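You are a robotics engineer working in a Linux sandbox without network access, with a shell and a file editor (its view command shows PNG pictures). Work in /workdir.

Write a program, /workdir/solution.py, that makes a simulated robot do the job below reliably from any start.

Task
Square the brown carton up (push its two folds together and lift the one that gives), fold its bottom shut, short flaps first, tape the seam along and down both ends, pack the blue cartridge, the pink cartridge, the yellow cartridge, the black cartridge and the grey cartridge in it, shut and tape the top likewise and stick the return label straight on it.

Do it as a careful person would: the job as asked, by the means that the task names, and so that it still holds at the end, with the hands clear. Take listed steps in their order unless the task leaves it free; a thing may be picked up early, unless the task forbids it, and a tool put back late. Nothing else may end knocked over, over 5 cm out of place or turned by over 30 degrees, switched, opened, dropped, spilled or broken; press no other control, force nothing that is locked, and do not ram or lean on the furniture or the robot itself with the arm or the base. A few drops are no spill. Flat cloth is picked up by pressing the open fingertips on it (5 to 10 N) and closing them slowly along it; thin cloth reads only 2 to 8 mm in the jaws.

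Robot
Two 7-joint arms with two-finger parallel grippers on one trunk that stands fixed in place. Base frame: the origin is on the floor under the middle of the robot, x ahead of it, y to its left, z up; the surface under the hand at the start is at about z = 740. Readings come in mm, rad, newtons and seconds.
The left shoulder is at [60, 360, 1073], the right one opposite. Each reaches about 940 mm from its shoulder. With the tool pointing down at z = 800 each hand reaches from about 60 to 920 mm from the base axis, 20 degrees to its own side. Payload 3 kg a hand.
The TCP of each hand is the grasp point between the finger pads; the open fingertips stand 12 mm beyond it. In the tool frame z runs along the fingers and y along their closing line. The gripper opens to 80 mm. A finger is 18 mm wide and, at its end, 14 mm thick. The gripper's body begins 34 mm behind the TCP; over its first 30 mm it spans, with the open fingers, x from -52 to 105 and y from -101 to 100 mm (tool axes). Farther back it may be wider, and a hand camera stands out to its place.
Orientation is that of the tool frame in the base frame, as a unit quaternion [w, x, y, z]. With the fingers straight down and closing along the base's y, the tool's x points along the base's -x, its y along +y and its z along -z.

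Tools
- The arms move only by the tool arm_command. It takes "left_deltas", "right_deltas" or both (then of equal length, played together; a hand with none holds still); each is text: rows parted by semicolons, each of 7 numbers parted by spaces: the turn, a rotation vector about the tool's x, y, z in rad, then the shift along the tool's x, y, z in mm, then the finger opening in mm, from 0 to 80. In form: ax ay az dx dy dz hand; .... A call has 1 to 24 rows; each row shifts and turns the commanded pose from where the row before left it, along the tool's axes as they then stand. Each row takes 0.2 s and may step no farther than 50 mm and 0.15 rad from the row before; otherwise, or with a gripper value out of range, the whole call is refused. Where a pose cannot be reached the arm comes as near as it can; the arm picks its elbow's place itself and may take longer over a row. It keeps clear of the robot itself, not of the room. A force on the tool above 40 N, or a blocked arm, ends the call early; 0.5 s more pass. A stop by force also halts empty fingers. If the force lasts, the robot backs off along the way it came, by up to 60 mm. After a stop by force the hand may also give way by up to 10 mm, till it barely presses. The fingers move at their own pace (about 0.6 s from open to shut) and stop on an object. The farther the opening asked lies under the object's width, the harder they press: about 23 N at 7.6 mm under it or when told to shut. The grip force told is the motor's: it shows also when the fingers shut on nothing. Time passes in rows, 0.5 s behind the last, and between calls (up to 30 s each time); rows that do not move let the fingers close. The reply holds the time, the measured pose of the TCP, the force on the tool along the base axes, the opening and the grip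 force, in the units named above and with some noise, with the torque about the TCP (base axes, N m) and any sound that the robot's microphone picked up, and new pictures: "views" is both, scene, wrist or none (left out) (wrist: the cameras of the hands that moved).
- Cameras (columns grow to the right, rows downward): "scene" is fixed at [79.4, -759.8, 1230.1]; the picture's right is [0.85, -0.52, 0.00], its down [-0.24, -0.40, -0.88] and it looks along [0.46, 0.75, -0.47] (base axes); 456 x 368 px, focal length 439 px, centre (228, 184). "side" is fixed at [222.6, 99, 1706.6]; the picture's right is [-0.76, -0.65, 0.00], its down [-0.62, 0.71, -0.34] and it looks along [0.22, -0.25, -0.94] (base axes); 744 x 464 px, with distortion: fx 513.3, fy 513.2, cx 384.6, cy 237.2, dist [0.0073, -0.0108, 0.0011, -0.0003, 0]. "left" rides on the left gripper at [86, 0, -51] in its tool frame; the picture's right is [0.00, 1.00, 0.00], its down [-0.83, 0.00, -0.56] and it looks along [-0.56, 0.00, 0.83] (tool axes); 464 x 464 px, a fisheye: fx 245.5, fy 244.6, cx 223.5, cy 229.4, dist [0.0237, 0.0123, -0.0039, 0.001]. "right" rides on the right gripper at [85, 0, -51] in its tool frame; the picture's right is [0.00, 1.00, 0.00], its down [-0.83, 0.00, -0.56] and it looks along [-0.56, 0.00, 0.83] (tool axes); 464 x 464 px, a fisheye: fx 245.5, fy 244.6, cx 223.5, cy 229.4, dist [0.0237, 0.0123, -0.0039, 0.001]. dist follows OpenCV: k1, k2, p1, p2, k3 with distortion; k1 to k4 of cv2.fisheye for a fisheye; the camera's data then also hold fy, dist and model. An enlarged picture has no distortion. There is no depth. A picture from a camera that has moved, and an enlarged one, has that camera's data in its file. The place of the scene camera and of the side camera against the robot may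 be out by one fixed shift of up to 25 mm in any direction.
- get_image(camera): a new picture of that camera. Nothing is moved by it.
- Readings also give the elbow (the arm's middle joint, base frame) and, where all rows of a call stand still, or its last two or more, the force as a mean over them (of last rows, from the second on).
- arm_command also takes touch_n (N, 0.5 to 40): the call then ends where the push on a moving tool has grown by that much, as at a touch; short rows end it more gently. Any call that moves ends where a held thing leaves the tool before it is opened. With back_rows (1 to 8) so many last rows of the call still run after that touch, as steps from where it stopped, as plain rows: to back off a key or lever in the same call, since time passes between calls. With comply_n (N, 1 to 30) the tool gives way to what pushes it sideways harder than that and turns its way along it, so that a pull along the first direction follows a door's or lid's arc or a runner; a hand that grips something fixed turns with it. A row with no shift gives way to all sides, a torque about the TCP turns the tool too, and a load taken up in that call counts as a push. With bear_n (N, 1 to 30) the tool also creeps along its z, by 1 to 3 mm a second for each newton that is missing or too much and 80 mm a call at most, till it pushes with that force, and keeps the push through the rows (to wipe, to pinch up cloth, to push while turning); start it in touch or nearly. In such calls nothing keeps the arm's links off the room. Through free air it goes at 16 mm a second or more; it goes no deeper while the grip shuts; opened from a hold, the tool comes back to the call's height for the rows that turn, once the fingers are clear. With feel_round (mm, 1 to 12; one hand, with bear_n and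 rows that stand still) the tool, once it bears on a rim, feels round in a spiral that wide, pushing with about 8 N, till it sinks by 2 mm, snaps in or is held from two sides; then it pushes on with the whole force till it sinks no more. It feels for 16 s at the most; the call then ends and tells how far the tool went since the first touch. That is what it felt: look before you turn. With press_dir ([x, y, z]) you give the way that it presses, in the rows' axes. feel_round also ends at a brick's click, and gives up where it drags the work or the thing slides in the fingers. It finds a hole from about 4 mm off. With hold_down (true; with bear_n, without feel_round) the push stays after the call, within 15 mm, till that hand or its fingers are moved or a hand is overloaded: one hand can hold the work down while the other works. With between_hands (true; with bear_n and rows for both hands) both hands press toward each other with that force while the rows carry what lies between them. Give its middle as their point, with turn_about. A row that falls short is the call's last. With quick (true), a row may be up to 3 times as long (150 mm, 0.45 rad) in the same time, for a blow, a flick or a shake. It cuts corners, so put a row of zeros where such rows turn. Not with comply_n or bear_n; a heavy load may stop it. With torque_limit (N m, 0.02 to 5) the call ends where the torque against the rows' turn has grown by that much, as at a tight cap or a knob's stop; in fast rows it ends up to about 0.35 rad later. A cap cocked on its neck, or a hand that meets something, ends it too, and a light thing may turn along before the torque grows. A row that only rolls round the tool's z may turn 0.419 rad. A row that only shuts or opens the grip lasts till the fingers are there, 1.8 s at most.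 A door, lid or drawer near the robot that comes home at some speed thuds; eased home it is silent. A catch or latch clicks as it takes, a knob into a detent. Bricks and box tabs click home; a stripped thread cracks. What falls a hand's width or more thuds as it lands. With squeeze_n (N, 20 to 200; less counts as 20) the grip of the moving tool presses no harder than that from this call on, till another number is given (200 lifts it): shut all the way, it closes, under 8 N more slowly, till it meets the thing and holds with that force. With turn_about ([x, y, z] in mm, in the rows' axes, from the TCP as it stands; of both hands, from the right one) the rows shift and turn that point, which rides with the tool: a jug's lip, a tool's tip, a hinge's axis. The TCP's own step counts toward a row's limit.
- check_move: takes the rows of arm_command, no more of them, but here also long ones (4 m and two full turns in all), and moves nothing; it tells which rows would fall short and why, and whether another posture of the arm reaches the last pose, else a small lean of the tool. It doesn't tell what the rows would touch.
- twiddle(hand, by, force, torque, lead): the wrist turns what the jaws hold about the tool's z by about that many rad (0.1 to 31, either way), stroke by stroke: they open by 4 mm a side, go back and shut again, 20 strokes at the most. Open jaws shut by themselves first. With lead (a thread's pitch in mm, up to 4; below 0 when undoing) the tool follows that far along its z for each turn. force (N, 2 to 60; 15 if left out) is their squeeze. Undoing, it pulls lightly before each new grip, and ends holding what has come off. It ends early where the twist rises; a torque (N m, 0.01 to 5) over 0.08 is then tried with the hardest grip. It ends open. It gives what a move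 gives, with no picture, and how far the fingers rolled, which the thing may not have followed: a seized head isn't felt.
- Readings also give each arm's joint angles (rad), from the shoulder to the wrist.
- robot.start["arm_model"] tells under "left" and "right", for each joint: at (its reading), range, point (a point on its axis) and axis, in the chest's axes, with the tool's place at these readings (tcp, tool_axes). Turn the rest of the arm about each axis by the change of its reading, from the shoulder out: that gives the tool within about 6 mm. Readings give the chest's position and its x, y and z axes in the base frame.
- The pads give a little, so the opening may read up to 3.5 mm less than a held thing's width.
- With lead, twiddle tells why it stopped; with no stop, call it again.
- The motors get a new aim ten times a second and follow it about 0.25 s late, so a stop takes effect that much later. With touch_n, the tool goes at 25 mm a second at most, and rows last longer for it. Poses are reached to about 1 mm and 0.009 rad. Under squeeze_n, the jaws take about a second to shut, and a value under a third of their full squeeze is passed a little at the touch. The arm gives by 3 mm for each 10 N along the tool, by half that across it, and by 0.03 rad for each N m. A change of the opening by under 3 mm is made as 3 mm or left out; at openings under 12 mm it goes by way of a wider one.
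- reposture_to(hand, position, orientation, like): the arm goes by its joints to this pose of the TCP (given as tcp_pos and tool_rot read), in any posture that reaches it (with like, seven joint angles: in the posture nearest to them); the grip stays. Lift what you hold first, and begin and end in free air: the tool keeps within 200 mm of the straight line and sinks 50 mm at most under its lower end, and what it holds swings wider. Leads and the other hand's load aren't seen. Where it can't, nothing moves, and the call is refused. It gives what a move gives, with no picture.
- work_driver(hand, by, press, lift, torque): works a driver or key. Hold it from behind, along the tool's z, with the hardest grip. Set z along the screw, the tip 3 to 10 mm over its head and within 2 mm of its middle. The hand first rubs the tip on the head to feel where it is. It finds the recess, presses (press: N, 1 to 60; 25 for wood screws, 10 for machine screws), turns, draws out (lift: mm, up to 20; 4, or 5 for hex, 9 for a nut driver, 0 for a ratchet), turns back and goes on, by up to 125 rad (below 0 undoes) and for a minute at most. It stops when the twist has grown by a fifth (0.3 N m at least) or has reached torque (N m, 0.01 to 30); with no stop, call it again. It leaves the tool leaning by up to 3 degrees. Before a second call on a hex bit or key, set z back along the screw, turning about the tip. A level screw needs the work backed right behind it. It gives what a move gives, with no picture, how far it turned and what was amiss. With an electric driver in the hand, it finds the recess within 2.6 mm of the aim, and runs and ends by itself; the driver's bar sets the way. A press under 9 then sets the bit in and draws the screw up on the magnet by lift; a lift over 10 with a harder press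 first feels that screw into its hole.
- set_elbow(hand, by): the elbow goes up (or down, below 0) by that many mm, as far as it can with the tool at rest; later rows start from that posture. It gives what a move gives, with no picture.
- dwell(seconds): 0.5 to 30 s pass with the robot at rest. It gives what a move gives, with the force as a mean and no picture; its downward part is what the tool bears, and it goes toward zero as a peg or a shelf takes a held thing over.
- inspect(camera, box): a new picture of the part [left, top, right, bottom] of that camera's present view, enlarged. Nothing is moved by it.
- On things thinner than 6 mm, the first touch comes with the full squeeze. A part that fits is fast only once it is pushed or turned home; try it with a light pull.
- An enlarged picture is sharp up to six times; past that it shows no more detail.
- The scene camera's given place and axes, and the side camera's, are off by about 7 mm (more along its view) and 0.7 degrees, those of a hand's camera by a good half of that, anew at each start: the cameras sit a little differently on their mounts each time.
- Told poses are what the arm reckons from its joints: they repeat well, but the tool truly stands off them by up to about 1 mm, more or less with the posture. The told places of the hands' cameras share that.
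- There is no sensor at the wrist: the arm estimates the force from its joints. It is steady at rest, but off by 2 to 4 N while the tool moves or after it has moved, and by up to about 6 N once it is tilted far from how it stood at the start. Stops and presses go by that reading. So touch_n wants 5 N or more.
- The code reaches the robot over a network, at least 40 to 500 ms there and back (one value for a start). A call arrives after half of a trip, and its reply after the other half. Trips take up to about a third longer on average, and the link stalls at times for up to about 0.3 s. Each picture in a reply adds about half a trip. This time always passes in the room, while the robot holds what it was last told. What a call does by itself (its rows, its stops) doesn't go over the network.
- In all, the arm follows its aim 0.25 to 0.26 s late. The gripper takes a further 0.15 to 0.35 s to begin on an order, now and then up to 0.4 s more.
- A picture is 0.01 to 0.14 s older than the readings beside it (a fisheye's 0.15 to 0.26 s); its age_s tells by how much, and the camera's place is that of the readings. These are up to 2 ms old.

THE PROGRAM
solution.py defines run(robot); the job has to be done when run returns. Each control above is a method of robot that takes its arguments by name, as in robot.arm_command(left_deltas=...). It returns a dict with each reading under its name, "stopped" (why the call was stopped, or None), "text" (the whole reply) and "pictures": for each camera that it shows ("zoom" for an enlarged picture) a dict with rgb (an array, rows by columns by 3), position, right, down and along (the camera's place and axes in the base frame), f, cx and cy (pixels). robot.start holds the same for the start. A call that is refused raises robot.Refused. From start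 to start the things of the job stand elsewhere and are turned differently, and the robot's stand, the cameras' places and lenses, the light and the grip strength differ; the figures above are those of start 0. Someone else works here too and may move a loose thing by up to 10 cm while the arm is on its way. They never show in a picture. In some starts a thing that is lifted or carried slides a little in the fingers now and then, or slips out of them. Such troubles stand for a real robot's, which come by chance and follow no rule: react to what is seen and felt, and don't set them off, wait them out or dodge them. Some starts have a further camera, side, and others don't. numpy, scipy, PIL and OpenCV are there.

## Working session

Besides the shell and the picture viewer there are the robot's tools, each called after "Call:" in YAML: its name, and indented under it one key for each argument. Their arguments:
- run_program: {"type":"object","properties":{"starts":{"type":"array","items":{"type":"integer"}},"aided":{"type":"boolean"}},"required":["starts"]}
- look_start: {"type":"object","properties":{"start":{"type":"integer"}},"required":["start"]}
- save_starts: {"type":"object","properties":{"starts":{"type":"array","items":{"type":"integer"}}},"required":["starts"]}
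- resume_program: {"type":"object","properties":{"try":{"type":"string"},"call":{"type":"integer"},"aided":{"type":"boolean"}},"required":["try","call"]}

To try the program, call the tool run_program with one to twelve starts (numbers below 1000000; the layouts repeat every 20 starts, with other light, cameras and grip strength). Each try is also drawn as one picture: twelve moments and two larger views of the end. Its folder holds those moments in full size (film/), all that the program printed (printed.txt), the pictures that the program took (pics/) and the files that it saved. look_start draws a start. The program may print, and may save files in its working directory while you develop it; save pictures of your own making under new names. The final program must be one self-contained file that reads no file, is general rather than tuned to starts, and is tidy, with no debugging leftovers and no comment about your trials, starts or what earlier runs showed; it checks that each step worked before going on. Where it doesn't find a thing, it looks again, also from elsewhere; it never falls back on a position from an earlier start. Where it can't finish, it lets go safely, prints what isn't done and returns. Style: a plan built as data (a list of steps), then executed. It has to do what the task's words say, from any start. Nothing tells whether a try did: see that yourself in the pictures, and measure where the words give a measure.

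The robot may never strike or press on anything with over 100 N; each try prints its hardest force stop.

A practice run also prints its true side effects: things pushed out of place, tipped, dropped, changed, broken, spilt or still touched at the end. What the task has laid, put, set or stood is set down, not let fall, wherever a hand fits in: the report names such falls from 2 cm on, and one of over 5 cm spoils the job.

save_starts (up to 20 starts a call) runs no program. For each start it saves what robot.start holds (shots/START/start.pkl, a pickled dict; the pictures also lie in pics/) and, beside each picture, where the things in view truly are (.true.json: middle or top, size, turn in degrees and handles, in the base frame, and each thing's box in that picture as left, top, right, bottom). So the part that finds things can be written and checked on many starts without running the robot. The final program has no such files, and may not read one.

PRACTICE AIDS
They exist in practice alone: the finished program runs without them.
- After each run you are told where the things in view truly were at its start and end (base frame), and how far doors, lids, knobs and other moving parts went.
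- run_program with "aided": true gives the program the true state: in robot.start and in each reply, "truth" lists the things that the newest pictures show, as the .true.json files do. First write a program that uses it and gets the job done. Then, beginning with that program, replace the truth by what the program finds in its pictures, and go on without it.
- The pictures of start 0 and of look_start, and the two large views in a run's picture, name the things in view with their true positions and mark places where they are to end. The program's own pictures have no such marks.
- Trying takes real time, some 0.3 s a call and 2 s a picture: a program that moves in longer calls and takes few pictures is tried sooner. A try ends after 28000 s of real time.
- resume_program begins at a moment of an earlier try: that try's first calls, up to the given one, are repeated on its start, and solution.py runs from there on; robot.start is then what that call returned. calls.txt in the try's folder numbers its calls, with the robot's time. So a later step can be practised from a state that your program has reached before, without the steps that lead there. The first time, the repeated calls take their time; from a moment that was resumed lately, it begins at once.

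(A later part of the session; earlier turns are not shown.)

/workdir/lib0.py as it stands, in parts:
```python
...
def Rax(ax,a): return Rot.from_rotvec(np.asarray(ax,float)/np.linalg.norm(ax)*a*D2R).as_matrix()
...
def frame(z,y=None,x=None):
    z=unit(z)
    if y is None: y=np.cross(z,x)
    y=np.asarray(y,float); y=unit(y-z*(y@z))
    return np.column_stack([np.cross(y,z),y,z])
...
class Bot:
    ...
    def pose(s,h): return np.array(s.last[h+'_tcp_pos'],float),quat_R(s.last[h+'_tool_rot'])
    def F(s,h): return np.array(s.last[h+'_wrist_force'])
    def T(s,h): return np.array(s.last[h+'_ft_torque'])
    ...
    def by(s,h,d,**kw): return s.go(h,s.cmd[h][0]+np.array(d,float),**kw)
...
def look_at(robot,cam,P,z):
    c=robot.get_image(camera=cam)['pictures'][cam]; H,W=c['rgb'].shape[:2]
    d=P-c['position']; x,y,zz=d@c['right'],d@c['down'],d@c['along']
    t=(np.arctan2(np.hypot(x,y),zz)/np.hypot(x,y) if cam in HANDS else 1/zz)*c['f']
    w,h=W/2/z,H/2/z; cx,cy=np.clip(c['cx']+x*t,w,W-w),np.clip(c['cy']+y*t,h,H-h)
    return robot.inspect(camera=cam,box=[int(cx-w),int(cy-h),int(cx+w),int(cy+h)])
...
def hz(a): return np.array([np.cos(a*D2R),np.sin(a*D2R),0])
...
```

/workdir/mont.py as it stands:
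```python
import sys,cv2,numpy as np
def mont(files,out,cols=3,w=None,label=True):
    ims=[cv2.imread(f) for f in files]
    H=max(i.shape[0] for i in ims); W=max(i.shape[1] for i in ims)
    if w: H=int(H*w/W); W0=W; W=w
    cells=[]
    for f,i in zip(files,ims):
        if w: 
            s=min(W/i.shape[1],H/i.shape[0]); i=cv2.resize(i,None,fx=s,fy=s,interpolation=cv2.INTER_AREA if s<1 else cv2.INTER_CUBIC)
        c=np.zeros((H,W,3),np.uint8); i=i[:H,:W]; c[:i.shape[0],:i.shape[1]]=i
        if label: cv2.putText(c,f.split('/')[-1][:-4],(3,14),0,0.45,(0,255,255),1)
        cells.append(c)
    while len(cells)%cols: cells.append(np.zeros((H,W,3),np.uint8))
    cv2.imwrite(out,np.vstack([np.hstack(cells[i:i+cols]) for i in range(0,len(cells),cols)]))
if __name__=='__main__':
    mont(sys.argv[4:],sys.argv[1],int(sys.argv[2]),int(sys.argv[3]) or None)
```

View /workdir/v/m.png

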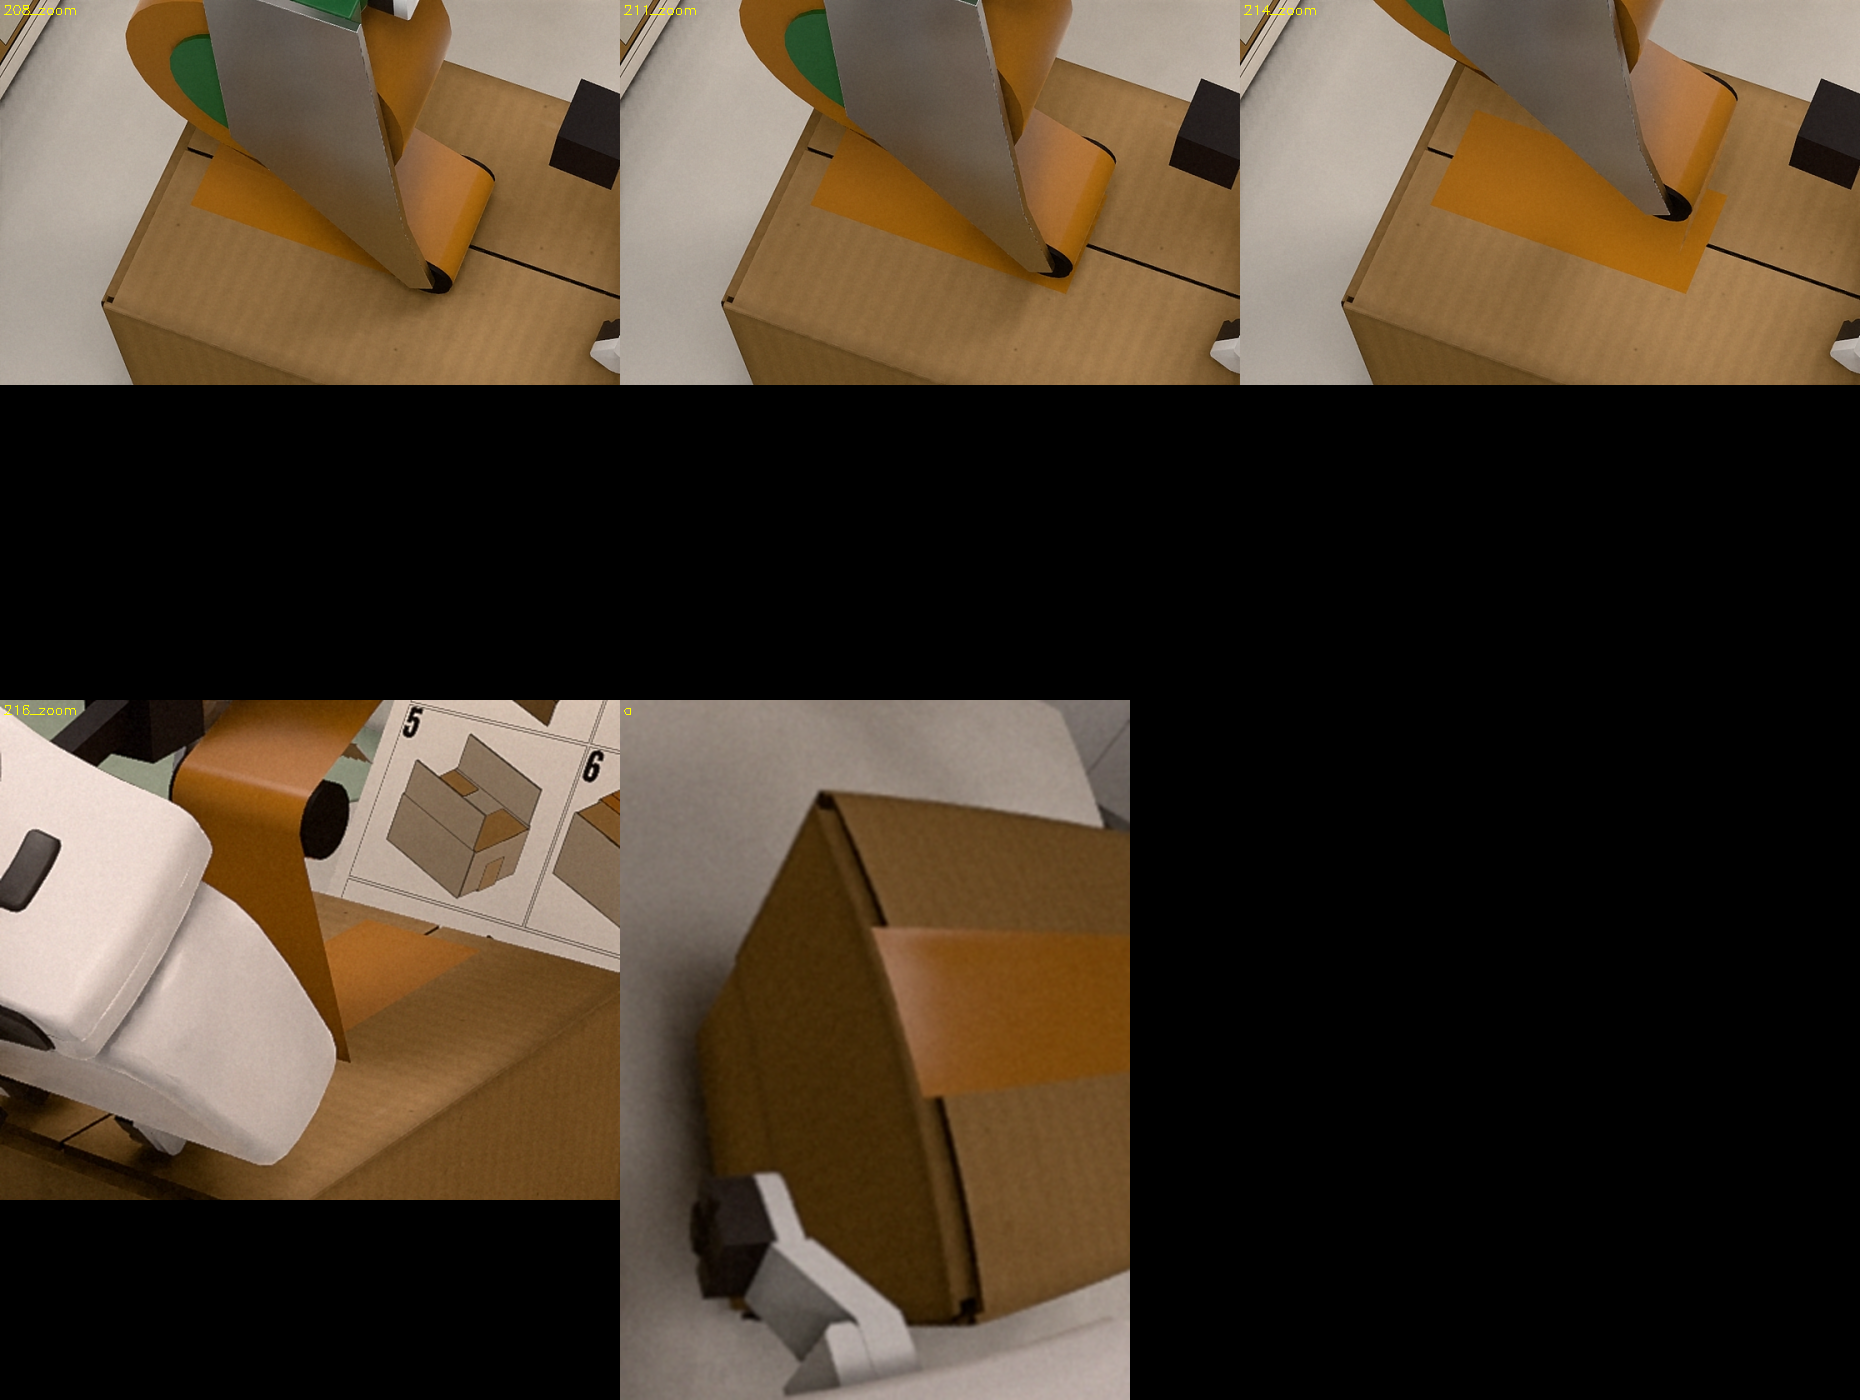

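```bash
cd /workdir; ls; cat lib0.py
```

```text
bev.py
exp1.py
exp10.py
exp11.py
exp12.py
exp13.py
exp14.py
exp15.py
exp16.py
exp17.py
exp18.py
exp19.py
exp2.py
exp20.py
exp21.py
exp3.py
exp4.py
exp5.py
exp6.py
exp7.py
exp8.py
exp9.py
g.py
k2.py
kin.py
last.sh
lib0.py
lz.sh
mont.py
pics
runs
shots
solution.py
start0
tri.py
v
import numpy as np, cv2, json
from scipy.spatial.transform import Rotation as Rot
np.set_printoptions(precision=1,suppress=True,linewidth=200)
D2R=np.pi/180
Z=np.array([0,0,1.])
def quat_R(q): return Rot.from_quat([q[1],q[2],q[3],q[0]]).as_matrix()
def Rax(ax,a): return Rot.from_rotvec(np.asarray(ax,float)/np.linalg.norm(ax)*a*D2R).as_matrix()
DOWN=np.diag([-1.,1,-1])
def unit(v): v=np.asarray(v,float); return v/np.linalg.norm(v)
def frame(z,y=None,x=None):
    z=unit(z)
    if y is None: y=np.cross(z,x)
    y=np.asarray(y,float); y=unit(y-z*(y@z))
    return np.column_stack([np.cross(y,z),y,z])
HANDS=('left','right')
class Bot:
    def __init__(s,robot):
        s.r=robot; s.last=robot.start; s.cmd={}; s.grip={}; s.verbose=True
        for h in HANDS:
            s.cmd[h]=s.pose(h); s.grip[h]=80. if s.last[h+'_grip_width']>79 else 0.
    def pose(s,h): return np.array(s.last[h+'_tcp_pos'],float),quat_R(s.last[h+'_tool_rot'])
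    def F(s,h): return np.array(s.last[h+'_wrist_force'])
    def T(s,h): return np.array(s.last[h+'_ft_torque'])
    def path(s,ways,step=40,rs=0.14,views='none',hold=0,**kw):
        """ways: {hand:[(p,R,g),...]} equal lengths"""
        cur={h:(*s.cmd[h],s.grip[h]) for h in ways}; rows={h:[] for h in ways}; poses={h:[] for h in ways}
        for k in range(len(next(iter(ways.values())))):
            nxt={}; n=1
            for h in ways:
                w=list(ways[h][k])+[None]*3
                nxt[h]=tuple(cur[h][i] if w[i] is None else np.array(w[i],float) for i in range(3))
                rv=Rot.from_matrix(cur[h][1].T@nxt[h][1]).as_rotvec()
                n=int(max(n,np.ceil(np.linalg.norm(nxt[h][0]-cur[h][0])/step),np.ceil(np.linalg.norm(rv)/rs)))
            for h in ways:
                p0,Rc,_=cur[h]; p,R,g=nxt[h]; rv=Rot.from_matrix(Rc.T@R).as_rotvec()
                for i in range(n):
                    rows[h].append(' '.join('%.5f'%v for v in [*rv/n,*(Rc.T@(p-p0)/n),g])); Rc=Rc@Rot.from_rotvec(rv/n).as_matrix()
            cur=nxt
        for h in ways: rows[h]+=['0 0 0 0 0 0 %.1f'%cur[h][2]]*hold
        n=len(rows[h])
        for i in range(0,n,24):
            s.last=s.r.arm_command(**{h+'_deltas':';'.join(rows[h][i:i+24]) for h in ways},views=views if i+24>=n else 'none',**kw)
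            if s.last['stopped']: break
        for h in ways:
            s.grip[h]=float(cur[h][2]); p,R=s.pose(h)
            e=p-cur[h][0]; er=Rot.from_matrix(R@cur[h][1].T).as_rotvec()/D2R
            off=np.linalg.norm(e)>12 or np.linalg.norm(er)>6
            s.cmd[h]=(p,R) if s.last['stopped'] or off or 'bear_n' in kw else cur[h][:2]
            if s.verbose or off or s.last['stopped']: print(h[0],p,'e',e,*(['er',er] if np.abs(er).max()>0.8 else []),'F',s.F(h),*(['T',np.round(s.T(h),2).tolist()] if s.verbose==2 else []),'g',s.last[h+'_grip_width'],s.last['stopped'] or '')
        return s.last
    def go(s,h,p=None,R=None,g=None,**kw): return s.path({h:[(p,R,g)]},**kw)
    def by(s,h,d,**kw): return s.go(h,s.cmd[h][0]+np.array(d,float),**kw)
    def truth(s,cam='side'):
        r=s.r.get_image(camera=cam); s.things={t['name'].replace('brown carton ',''):t for t in r['truth']}
        c=s.things.get('brown carton',{})
        print('  T',c.get('centre'),c.get('yaw'),c.get('tilt'),{''.join(w[:2] if i==0 else w[0] for i,w in enumerate(n.split())):t['now'] for n,t in s.things.items() if 'now' in t})
        return s.things
CAM_P=np.array([85.,0,-51]); CAM_R=np.column_stack([[0,1,0],[-0.8264,0,-0.563],[-0.563,0,0.8264]])
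def cam_pose(c,target,right):
    a=np.array(target,float)-c; a/=np.linalg.norm(a); r=np.array(right,float); r-=a*(r@a); r/=np.linalg.norm(r)
    Rc=np.column_stack([r,np.cross(a,r),a]); R=Rc@CAM_R.T
    R=Rot.from_matrix(R).as_matrix()
    return np.array(c,float)-R@CAM_P,R
def zoom(robot,cam,z,cx=223.5,cy=229.4):
    h=232/z
    return robot.inspect(camera=cam,box=[int(cx-h),int(cy-h),int(cx+h),int(cy+h)])
def look_at(robot,cam,P,z):
    c=robot.get_image(camera=cam)['pictures'][cam]; H,W=c['rgb'].shape[:2]
    d=P-c['position']; x,y,zz=d@c['right'],d@c['down'],d@c['along']
    t=(np.arctan2(np.hypot(x,y),zz)/np.hypot(x,y) if cam in HANDS else 1/zz)*c['f']
    w,h=W/2/z,H/2/z; cx,cy=np.clip(c['cx']+x*t,w,W-w),np.clip(c['cy']+y*t,h,H-h)
    return robot.inspect(camera=cam,box=[int(cx-w),int(cy-h),int(cx+w),int(cy+h)])
def tip(p,R,x=0,y=0,z=12): return p-R@np.array([x,y,z])
def tr(robot,b=None,cams=('scene',),which=''):
    th={}
    for c in cams: th.update({t['name'].replace('brown carton ',''):t for t in robot.get_image(camera=c)['truth']})
    c=th.get('brown carton',{})
    ab=lambda n:''.join(w[:2] if i==0 else w[0] for i,w in enumerate(n.split()))
    print(*([b.F('left'),b.F('right')] if b else []),c.get('centre'),c.get('yaw'),c.get('tilt'),' '.join('%s=%.1f'%(ab(n),t['now']) for n,t in sorted(th.items()) if 'now' in t and (n in('right wall','left wall') or 'flap' in n and (which in n or abs(t['now'])>2))))
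    return th
def hz(a): return np.array([np.cos(a*D2R),np.sin(a*D2R),0])
def chk(b,h,seq):
    p0,R0=b.cmd[h]; rows=[]
    for p,R in seq:
        rows.append(' '.join('%.5f'%v for v in [*Rot.from_matrix(R0.T@R).as_rotvec(),*(R0.T@(p-p0)),b.grip[h]])); p0,R0=p,R
    return b.r.check_move(**{h+'_deltas':';'.join(rows)})
class Arm:
    def __init__(s,m,chest):
        s.at=np.array(m['at']); s.pt=np.array(m['point'])+chest; s.ax=np.array([unit(a) for a in m['axis']])
        s.tcp=np.array(m['tcp'])+chest; s.R=np.array(m['tool_axes']).T; s.lo,s.hi=np.array(m['range']).T
    def fk(s,q):
        R,t,pts,axs=np.eye(3),np.zeros(3),[],[]
        for pt,ax,Ri in zip(s.pt,s.ax,Rot.from_rotvec(s.ax*(q-s.at)[:,None]).as_matrix()):
            pts.append(R@pt+t); axs.append(R@ax); t=t+R@(pt-Ri@pt); R=R@Ri
        return R@s.tcp+t,R@s.R,np.array(pts),np.array(axs)
    def cost(s,q):
        near=np.maximum(0,.6-(q-s.lo))-np.maximum(0,.6-(s.hi-q)); g=-6*near; g[2]+=q[2]*.6
        return 3*near@near+.3*q[2]**2,g
    def ik(s,p,R,q,it=40):
        for k in range(it):
            P,RR,pts,axs=s.fk(q); e=np.r_[(p-P)/300,Rot.from_matrix(R@RR.T).as_rotvec()]
            J=np.vstack([np.cross(axs,P-pts).T/300,axs.T]); Ji=J.T@np.linalg.inv(J@J.T+1e-3*np.eye(6))
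            dq=Ji@e-(k<it-5)*.25*(np.eye(7)-Ji@J)@s.cost(q)[1]
            q=np.clip(q+dq*min(1,.4/(np.abs(dq).max()+1e-9)),s.lo+.02,s.hi-.02)
        return q,s.cost(q)[0]+100*np.linalg.norm(e)
    def posture(s,poses):
        p,R=poses[0]; wv=p-200*R[:,2]-s.pt[0]; best=[]
        for q7 in (-2.6,-.8,1.):
            q0,c=s.ik(p,R,np.array([np.arctan2(wv[1],wv[0])*s.ax[0,2],.3,0,2,0,1,q7])); q=q0
            for pp,RR in poses[1:]: q,c2=s.ik(pp,RR,q,20); c=max(c,c2)
            best.append((c,q7,q0))
        c,_,q=min(best); return q,c
def R_quat(R): return np.roll(Rot.from_matrix(R).as_quat(),1).tolist()
def repose(b,h,p,R,then=()):
    m=b.r.start.get('arm_model') or ARM
    q,c=Arm(m[h],np.array([0,0,1073.])).posture([(p,R),*then])
    b.last=b.r.reposture_to(hand=h,position=[float(v) for v in p],orientation=R_quat(R),like=q.tolist())
    b.cmd[h]=b.pose(h); print('repose',h,'cost %.2f'%c,np.round(q,2).tolist(),b.last[h+'_joint angles'],'e',b.cmd[h][0]-p,b.last['stopped'] or '')
ARM={'left': {'at': [0.0651, 0.08447, 0.04468, 2.02615, -0.00419, 1.03062, 0.11188], 'range': [[-2.86234, 2.86234], [-1.72788, 1.72788], [-2.86234, 2.86234], [0.10472, 3.03687], [-2.86234, 2.86234], [-0.57596, 3.12414], [-3.64774, 2.07694]], 'point': [[60.0, 360.0, 0.0], [60.0, 360.0, 0.0], [86.6, 358.3, 314.9], [168.3, 349.3, 307.9], [537.9, 308.1, 181.3], [537.9, 308.1, 181.3], [625.3, 298.3, 74.4]], 'axis': [[0.0, 0.0, -1.0], [0.065, 0.9979, 0.0], [-0.0842, 0.0055, -0.9964], [0.1093, 0.994, -0.0038], [-0.8525, 0.0957, 0.5139], [0.1115, 0.9938, -0.0001], [-0.0004, 0.0002, 1.0]], 'slides': [False, False, False, False, False, False, False], 'tcp': [625.4, 298.3, -25.6], 'tool_axes': [[-1.0, -0.0001, -0.0004], [-0.0001, 1.0, -0.0002], [0.0004, -0.0002, -1.0]]}, 'right': {'at': [0.18117, -0.12601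, 0.10821, 2.2246, 0.01588, 1.04249, 0.28013], 'range': [[-2.86234, 2.86234], [-1.72788, 1.72788], [-2.86234, 2.86234], [0.10472, 3.03687], [-2.86234, 2.86234], [-0.57596, 3.12414], [-3.64774, 2.07694]], 'point': [[60.0, -360.0, 0.0], [60.0, -360.0, 0.0], [20.9, -367.2, 313.5], [99.4, -343.7, 323.8], [457.6, -239.1, 201.4], [457.6, -239.1, 201.4], [542.1, -214.8, 94.4]], 'axis': [[0.0, 0.0, 1.0], [-0.1801, 0.9837, 0.0], [-0.1236, -0.0226, 0.9921], [-0.2845, 0.9586, -0.0136], [0.8298, 0.2391, -0.5043], [-0.2768, 0.9609, 0.0001], [-0.0003, 0.0001, -1.0]], 'slides': [False, False, False, False, False, False, False], 'tcp': [542.1, -214.8, -5.6], 'tool_axes': [[-1.0, -0.0003, 0.0003], [-0.0003, 1.0, 0.0001], [-0.0003, 0.0001, -1.0]]}}
```

```bash
cd /workdir; cat exp16.py; cat exp19.py; cat exp20.py; cat exp21.py
```

```text
def run(robot):
    b=Bot(robot); b.grip={'left':60.,'right':60.}; b.verbose=False
    C=np.array([480,-179.5,921.]); d=hz(200); zt=hz(110)
    def G(s,z,lean=10):
        R=Rax(np.cross(Z,d),lean)@frame(zt,x=Z); return C+d*s+Z*z-R@np.array([-169,-32,1.]),R
    a=hz(-10); g=np.array([421.6,-520,770])+54*a
    b.go('right',g+Z*50,None,45); b.go('right',g,step=15); b.go('right',g=0,hold=4); b.by('right',Z*30,step=8); b.by('right',Z*270,step=30)
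    RL=frame(-Z*np.cos(.7)-d*np.sin(.7),x=-d)
    def hold(al,dz=0):
        al*=D2R; return tip(C+d*95+Z*(56*np.cos(al)+3.5*np.sin(al)-4+dz),RL,-8,0,11),RL,min(80,2*(75-56*np.sin(al)+3.5*np.cos(al)))
    repose(b,'left',*hold(41,120)[:2]); b.go('left',*hold(41,10))
    b.path({'left':[hold(t) for t in range(41,91,4)]+[hold(90,-4)]},step=5,hold=3); tr(robot,b,which='bottom')
    b.verbose=2
    b.go('right',*G(-145,70),hold=3); robot.get_image(camera='left')
    b.go('right',*G(-138,-45),step=15,hold=3)
    for s in (-128,-125,-122): b.go('right',*G(s,-45),step=4,hold=3)
    look_at(robot,'side',C-d*100,4)
    for z in (-25,-5): b.go('right',*G(-122,z),step=4,hold=3)
    look_at(robot,'side',C-d*100,4)
    b.path({'right':[G(-112-10*np.cos(t),-2+10*np.sin(t)) for t in np.linspace(0,np.pi/2,6)]},hold=3)
    for s in (-90,-60): b.go('right',*G(s,8),step=5,hold=3)
    look_at(robot,'side',C-d*100,4)
    look_at(robot,'scene',C-d*100,4)
    th=tr(robot,b,('side','left'),which='bottom'); print(list(th))
def run(robot):
    b=Bot(robot); b.grip={'left':38.,'right':0.}; b.verbose=2
    C=np.array([479.5,-179.5,921.]); d=hz(200); zt=hz(110)
    def G(s,z,lean=5):
        R=Rax(np.cross(Z,d),lean)@frame(zt,x=Z); return C+d*s+Z*z-R@np.array([-169,-32,1.]),R
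    b.go('right',*G(-128,-45),step=4,hold=3)
    b.go('right',*G(-121,-45),step=3,hold=3)
    b.go('right',*G(-121,-12),step=5,hold=3)
    b.path({'right':[G(-110-11*np.cos(t),11*np.sin(t)) for t in np.linspace(0,np.pi/2,6)]+[G(-100,9.5),G(10,9.5)]},step=8,hold=3)
    b.verbose=False
    b.by('left',Z*30,step=10)
    RL=frame(-Z*.5-zt*.866,x=Z); S=lambda dz,lat=58:(tip(C+d*20+zt*lat+Z*dz,RL,-8,0,11),RL,60)
    b.by('left',zt*170+Z*40)
    b.path({'left':[S(60,130),S(20)]}); b.go('left',*S(0),step=5,hold=3)
    b.verbose=2
    b.go('right',*G(95,9.5),step=8,hold=3)
    b.go('right',*G(105,9.5,55),rs=.08,hold=3)
    b.path({'right':[G(110+12.5*np.sin(t),-2+12*np.cos(t),55) for t in np.linspace(0,np.pi/2,6)[1:]]},hold=3)
    for z in (-20,-55): b.go('right',*G(122.5,z,55),step=5,hold=3)
    look_at(robot,'side',C+d*100,4)
    for ln in (45,40,35):
        b.go('right',*G(122.5+(55-ln)*.0,-55,ln),rs=.03,hold=3); print(b.last['text'][-200:] if 'sound' in b.last['text'] else '')
    look_at(robot,'side',C+d*100,4)
    b.go('right',*G(160,-55,35),step=5,hold=3)
    look_at(robot,'side',C+d*100,4)
    b.go('right',*G(160,60,10),step=15,hold=3); b.go('right',*G(160,60,10)); b.by('right',-zt*200)
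    look_at(robot,'scene',C+d*100,4)
    b.verbose=False
    b.by('left',Z*100); p,R=cam_pose(C-d*220+Z*130,C-d*113-Z*30,zt); repose(b,'left',p,R); zoom(robot,'left',2)
    th=tr(robot,b,('side','left'),which='bottom'); print(list(th))
def run(robot):
    b=Bot(robot); b.grip={'left':60.,'right':0.}; b.verbose=False
    C=np.array([479.5,-179.5,921.]); d=hz(200); zt=hz(110)
    def G(s,z,lean=5):
        R=Rax(np.cross(Z,d),lean)@frame(zt,x=Z); return C+d*s+Z*z-R@np.array([-169,-32,1.]),R
    p,R=G(105,9.5,55); b.cmd['right']=(p+[1.2,0,.6],R)
    def go(s,z,ln=51,**k):
        b.go('right',*G(s,z,ln),step=3,rs=.04,hold=3,**k); p,R=b.pose('right'); r=p+R@np.array([-169,-32,1.])-C; F=b.F('right')
        print('%.1f %.1f %d | roller %.1f %.1f  F %.1f %.1f T %.2f g %.1f'%(s,z,ln,r@d,r[2],F@d,F[2],b.T('right')@zt,b.last['right_grip_width']),b.last['text'].split('sound')[1][:60] if 'sound' in b.last['text'] else '')
    b.by('left',-Z*3)
    for s,z in((110,9),(115,8),(119,4),(121,-3),(121.5,-15),(121,-25),(120,-35),(118,-45),(116,-55)):
        go(s,z)
    look_at(robot,'side',C+d*120,6)
    go(155,-55); look_at(robot,'side',C+d*120,6)
    go(155,-60,20); b.go('right',*G(160,60,10),step=15,hold=3); b.by('right',-zt*200)
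    look_at(robot,'scene',C+d*100,4)
    b.by('left',Z*30); b.by('left',-d*230); b.by('left',-Z*30); robot.get_image(camera='left')
def run(robot):
    b=Bot(robot); b.grip={'left':38.,'right':0.}; b.verbose=False
    C=np.array([479.5,-179.5,921.]); d=hz(200); zt=hz(110)
    def G(s,z,lean=5):
        R=Rax(np.cross(Z,d),lean)@frame(zt,x=Z); return C+d*s+Z*z-R@np.array([-169,-32,1.]),R
    def go(s,z,ln=0,**k):
        b.go('right',*G(s,z,ln),step=4,hold=4,**k); p,R=b.pose('right'); r=p+R@np.array([-169,-32,1.])-C; F=b.F('right')
        print('%.1f %.1f %d | roller %.1f %.1f  F %.1f %.1f T %.2f g %.1f'%(s,z,ln,r@d,r[2],F@d,F[2],b.T('right')@zt,b.last['right_grip_width']),b.F('left'))
    b.go('right',*G(-90,30,0))
    go(-90,15)
    for s,z in((-90,12.5),(-70,12.5),(-70,12),(-50,12),(-50,11.5),(-30,11.5),(-30,11),(-10,11),(-10,10),(10,10)): go(s,z)
    look_at(robot,'side',C-d*50,5)
    go(10,30); look_at(robot,'side',C-d*50,5)
    go(10,80); look_at(robot,'side',C-d*50,5);look_at(robot,'scene',C-d*50,4)
```

```bash
cd /workdir
cat > exp22.py <<'E'
def run(robot):
    b=Bot(robot); b.grip={'left':38.,'right':0.}; b.verbose=False
    C=np.array([479.5,-179.5,921.]); d=hz(200); zt=hz(110)
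    def G(s,z,lean=5):
        R=Rax(np.cross(Z,d),lean)@frame(zt,x=Z); return C+d*s+Z*z-R@np.array([-169,-32,1.]),R
    def go(s,z,ln=-40,**k):
        b.go('right',*G(s,z,ln),step=4,hold=4,**k); p,R=b.pose('right'); r=p+R@np.array([-169,-32,1.])-C; F=b.F('right')
        print('%.1f %.1f %d | roller %.1f %.1f  F %.1f %.1f T %.2f g %.1f'%(s,z,ln,r@d,r[2],F@d,F[2],b.T('right')@zt,b.last['right_grip_width']),b.F('left'))
    b.by('left',-Z*3)
    b.go('right',*G(-140,30,-40)); b.go('right',*G(-135,-45,-40),step=15)
    for s,z in((-135,-45),(-127,-45),(-124,-45),(-121,-45),(-121,-35),(-121,-25),(-121,-15)): go(s,z)
    go(-150,-15)
    look_at(robot,'side',C-d*120,6); robot.get_image(camera='right')
    go(-150,40)
    look_at(robot,'side',C-d*120,6); robot.get_image(camera='right');robot.get_image(camera='left')
E
cat lib0.py exp22.py > solution.py; cat lz.sh last.sh
```

```text
#!/bin/bash
d=$(ls -d runs/* | tail -1); python3 mont.py v/m.png ${2:-3} ${3:-560} $(ls $d/pics/*.png | grep -v -e side -e scene| tail -$1); tail -${4:-1} $d/calls.txt | sed 's/arm_command/a/;s/get_image/g/;s/inspect/i/;s/ [0-9.]* s//' | tr '\n' ';'
#!/bin/bash
# last.sh N cols width : montage of the last N pictures of the newest run
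d=$(ls -d runs/* | tail -1); python3 mont.py v/m.png ${2:-3} ${3:-560} $(ls $d/pics/*.png | tail -$1); tail -1 $d/calls.txt
```

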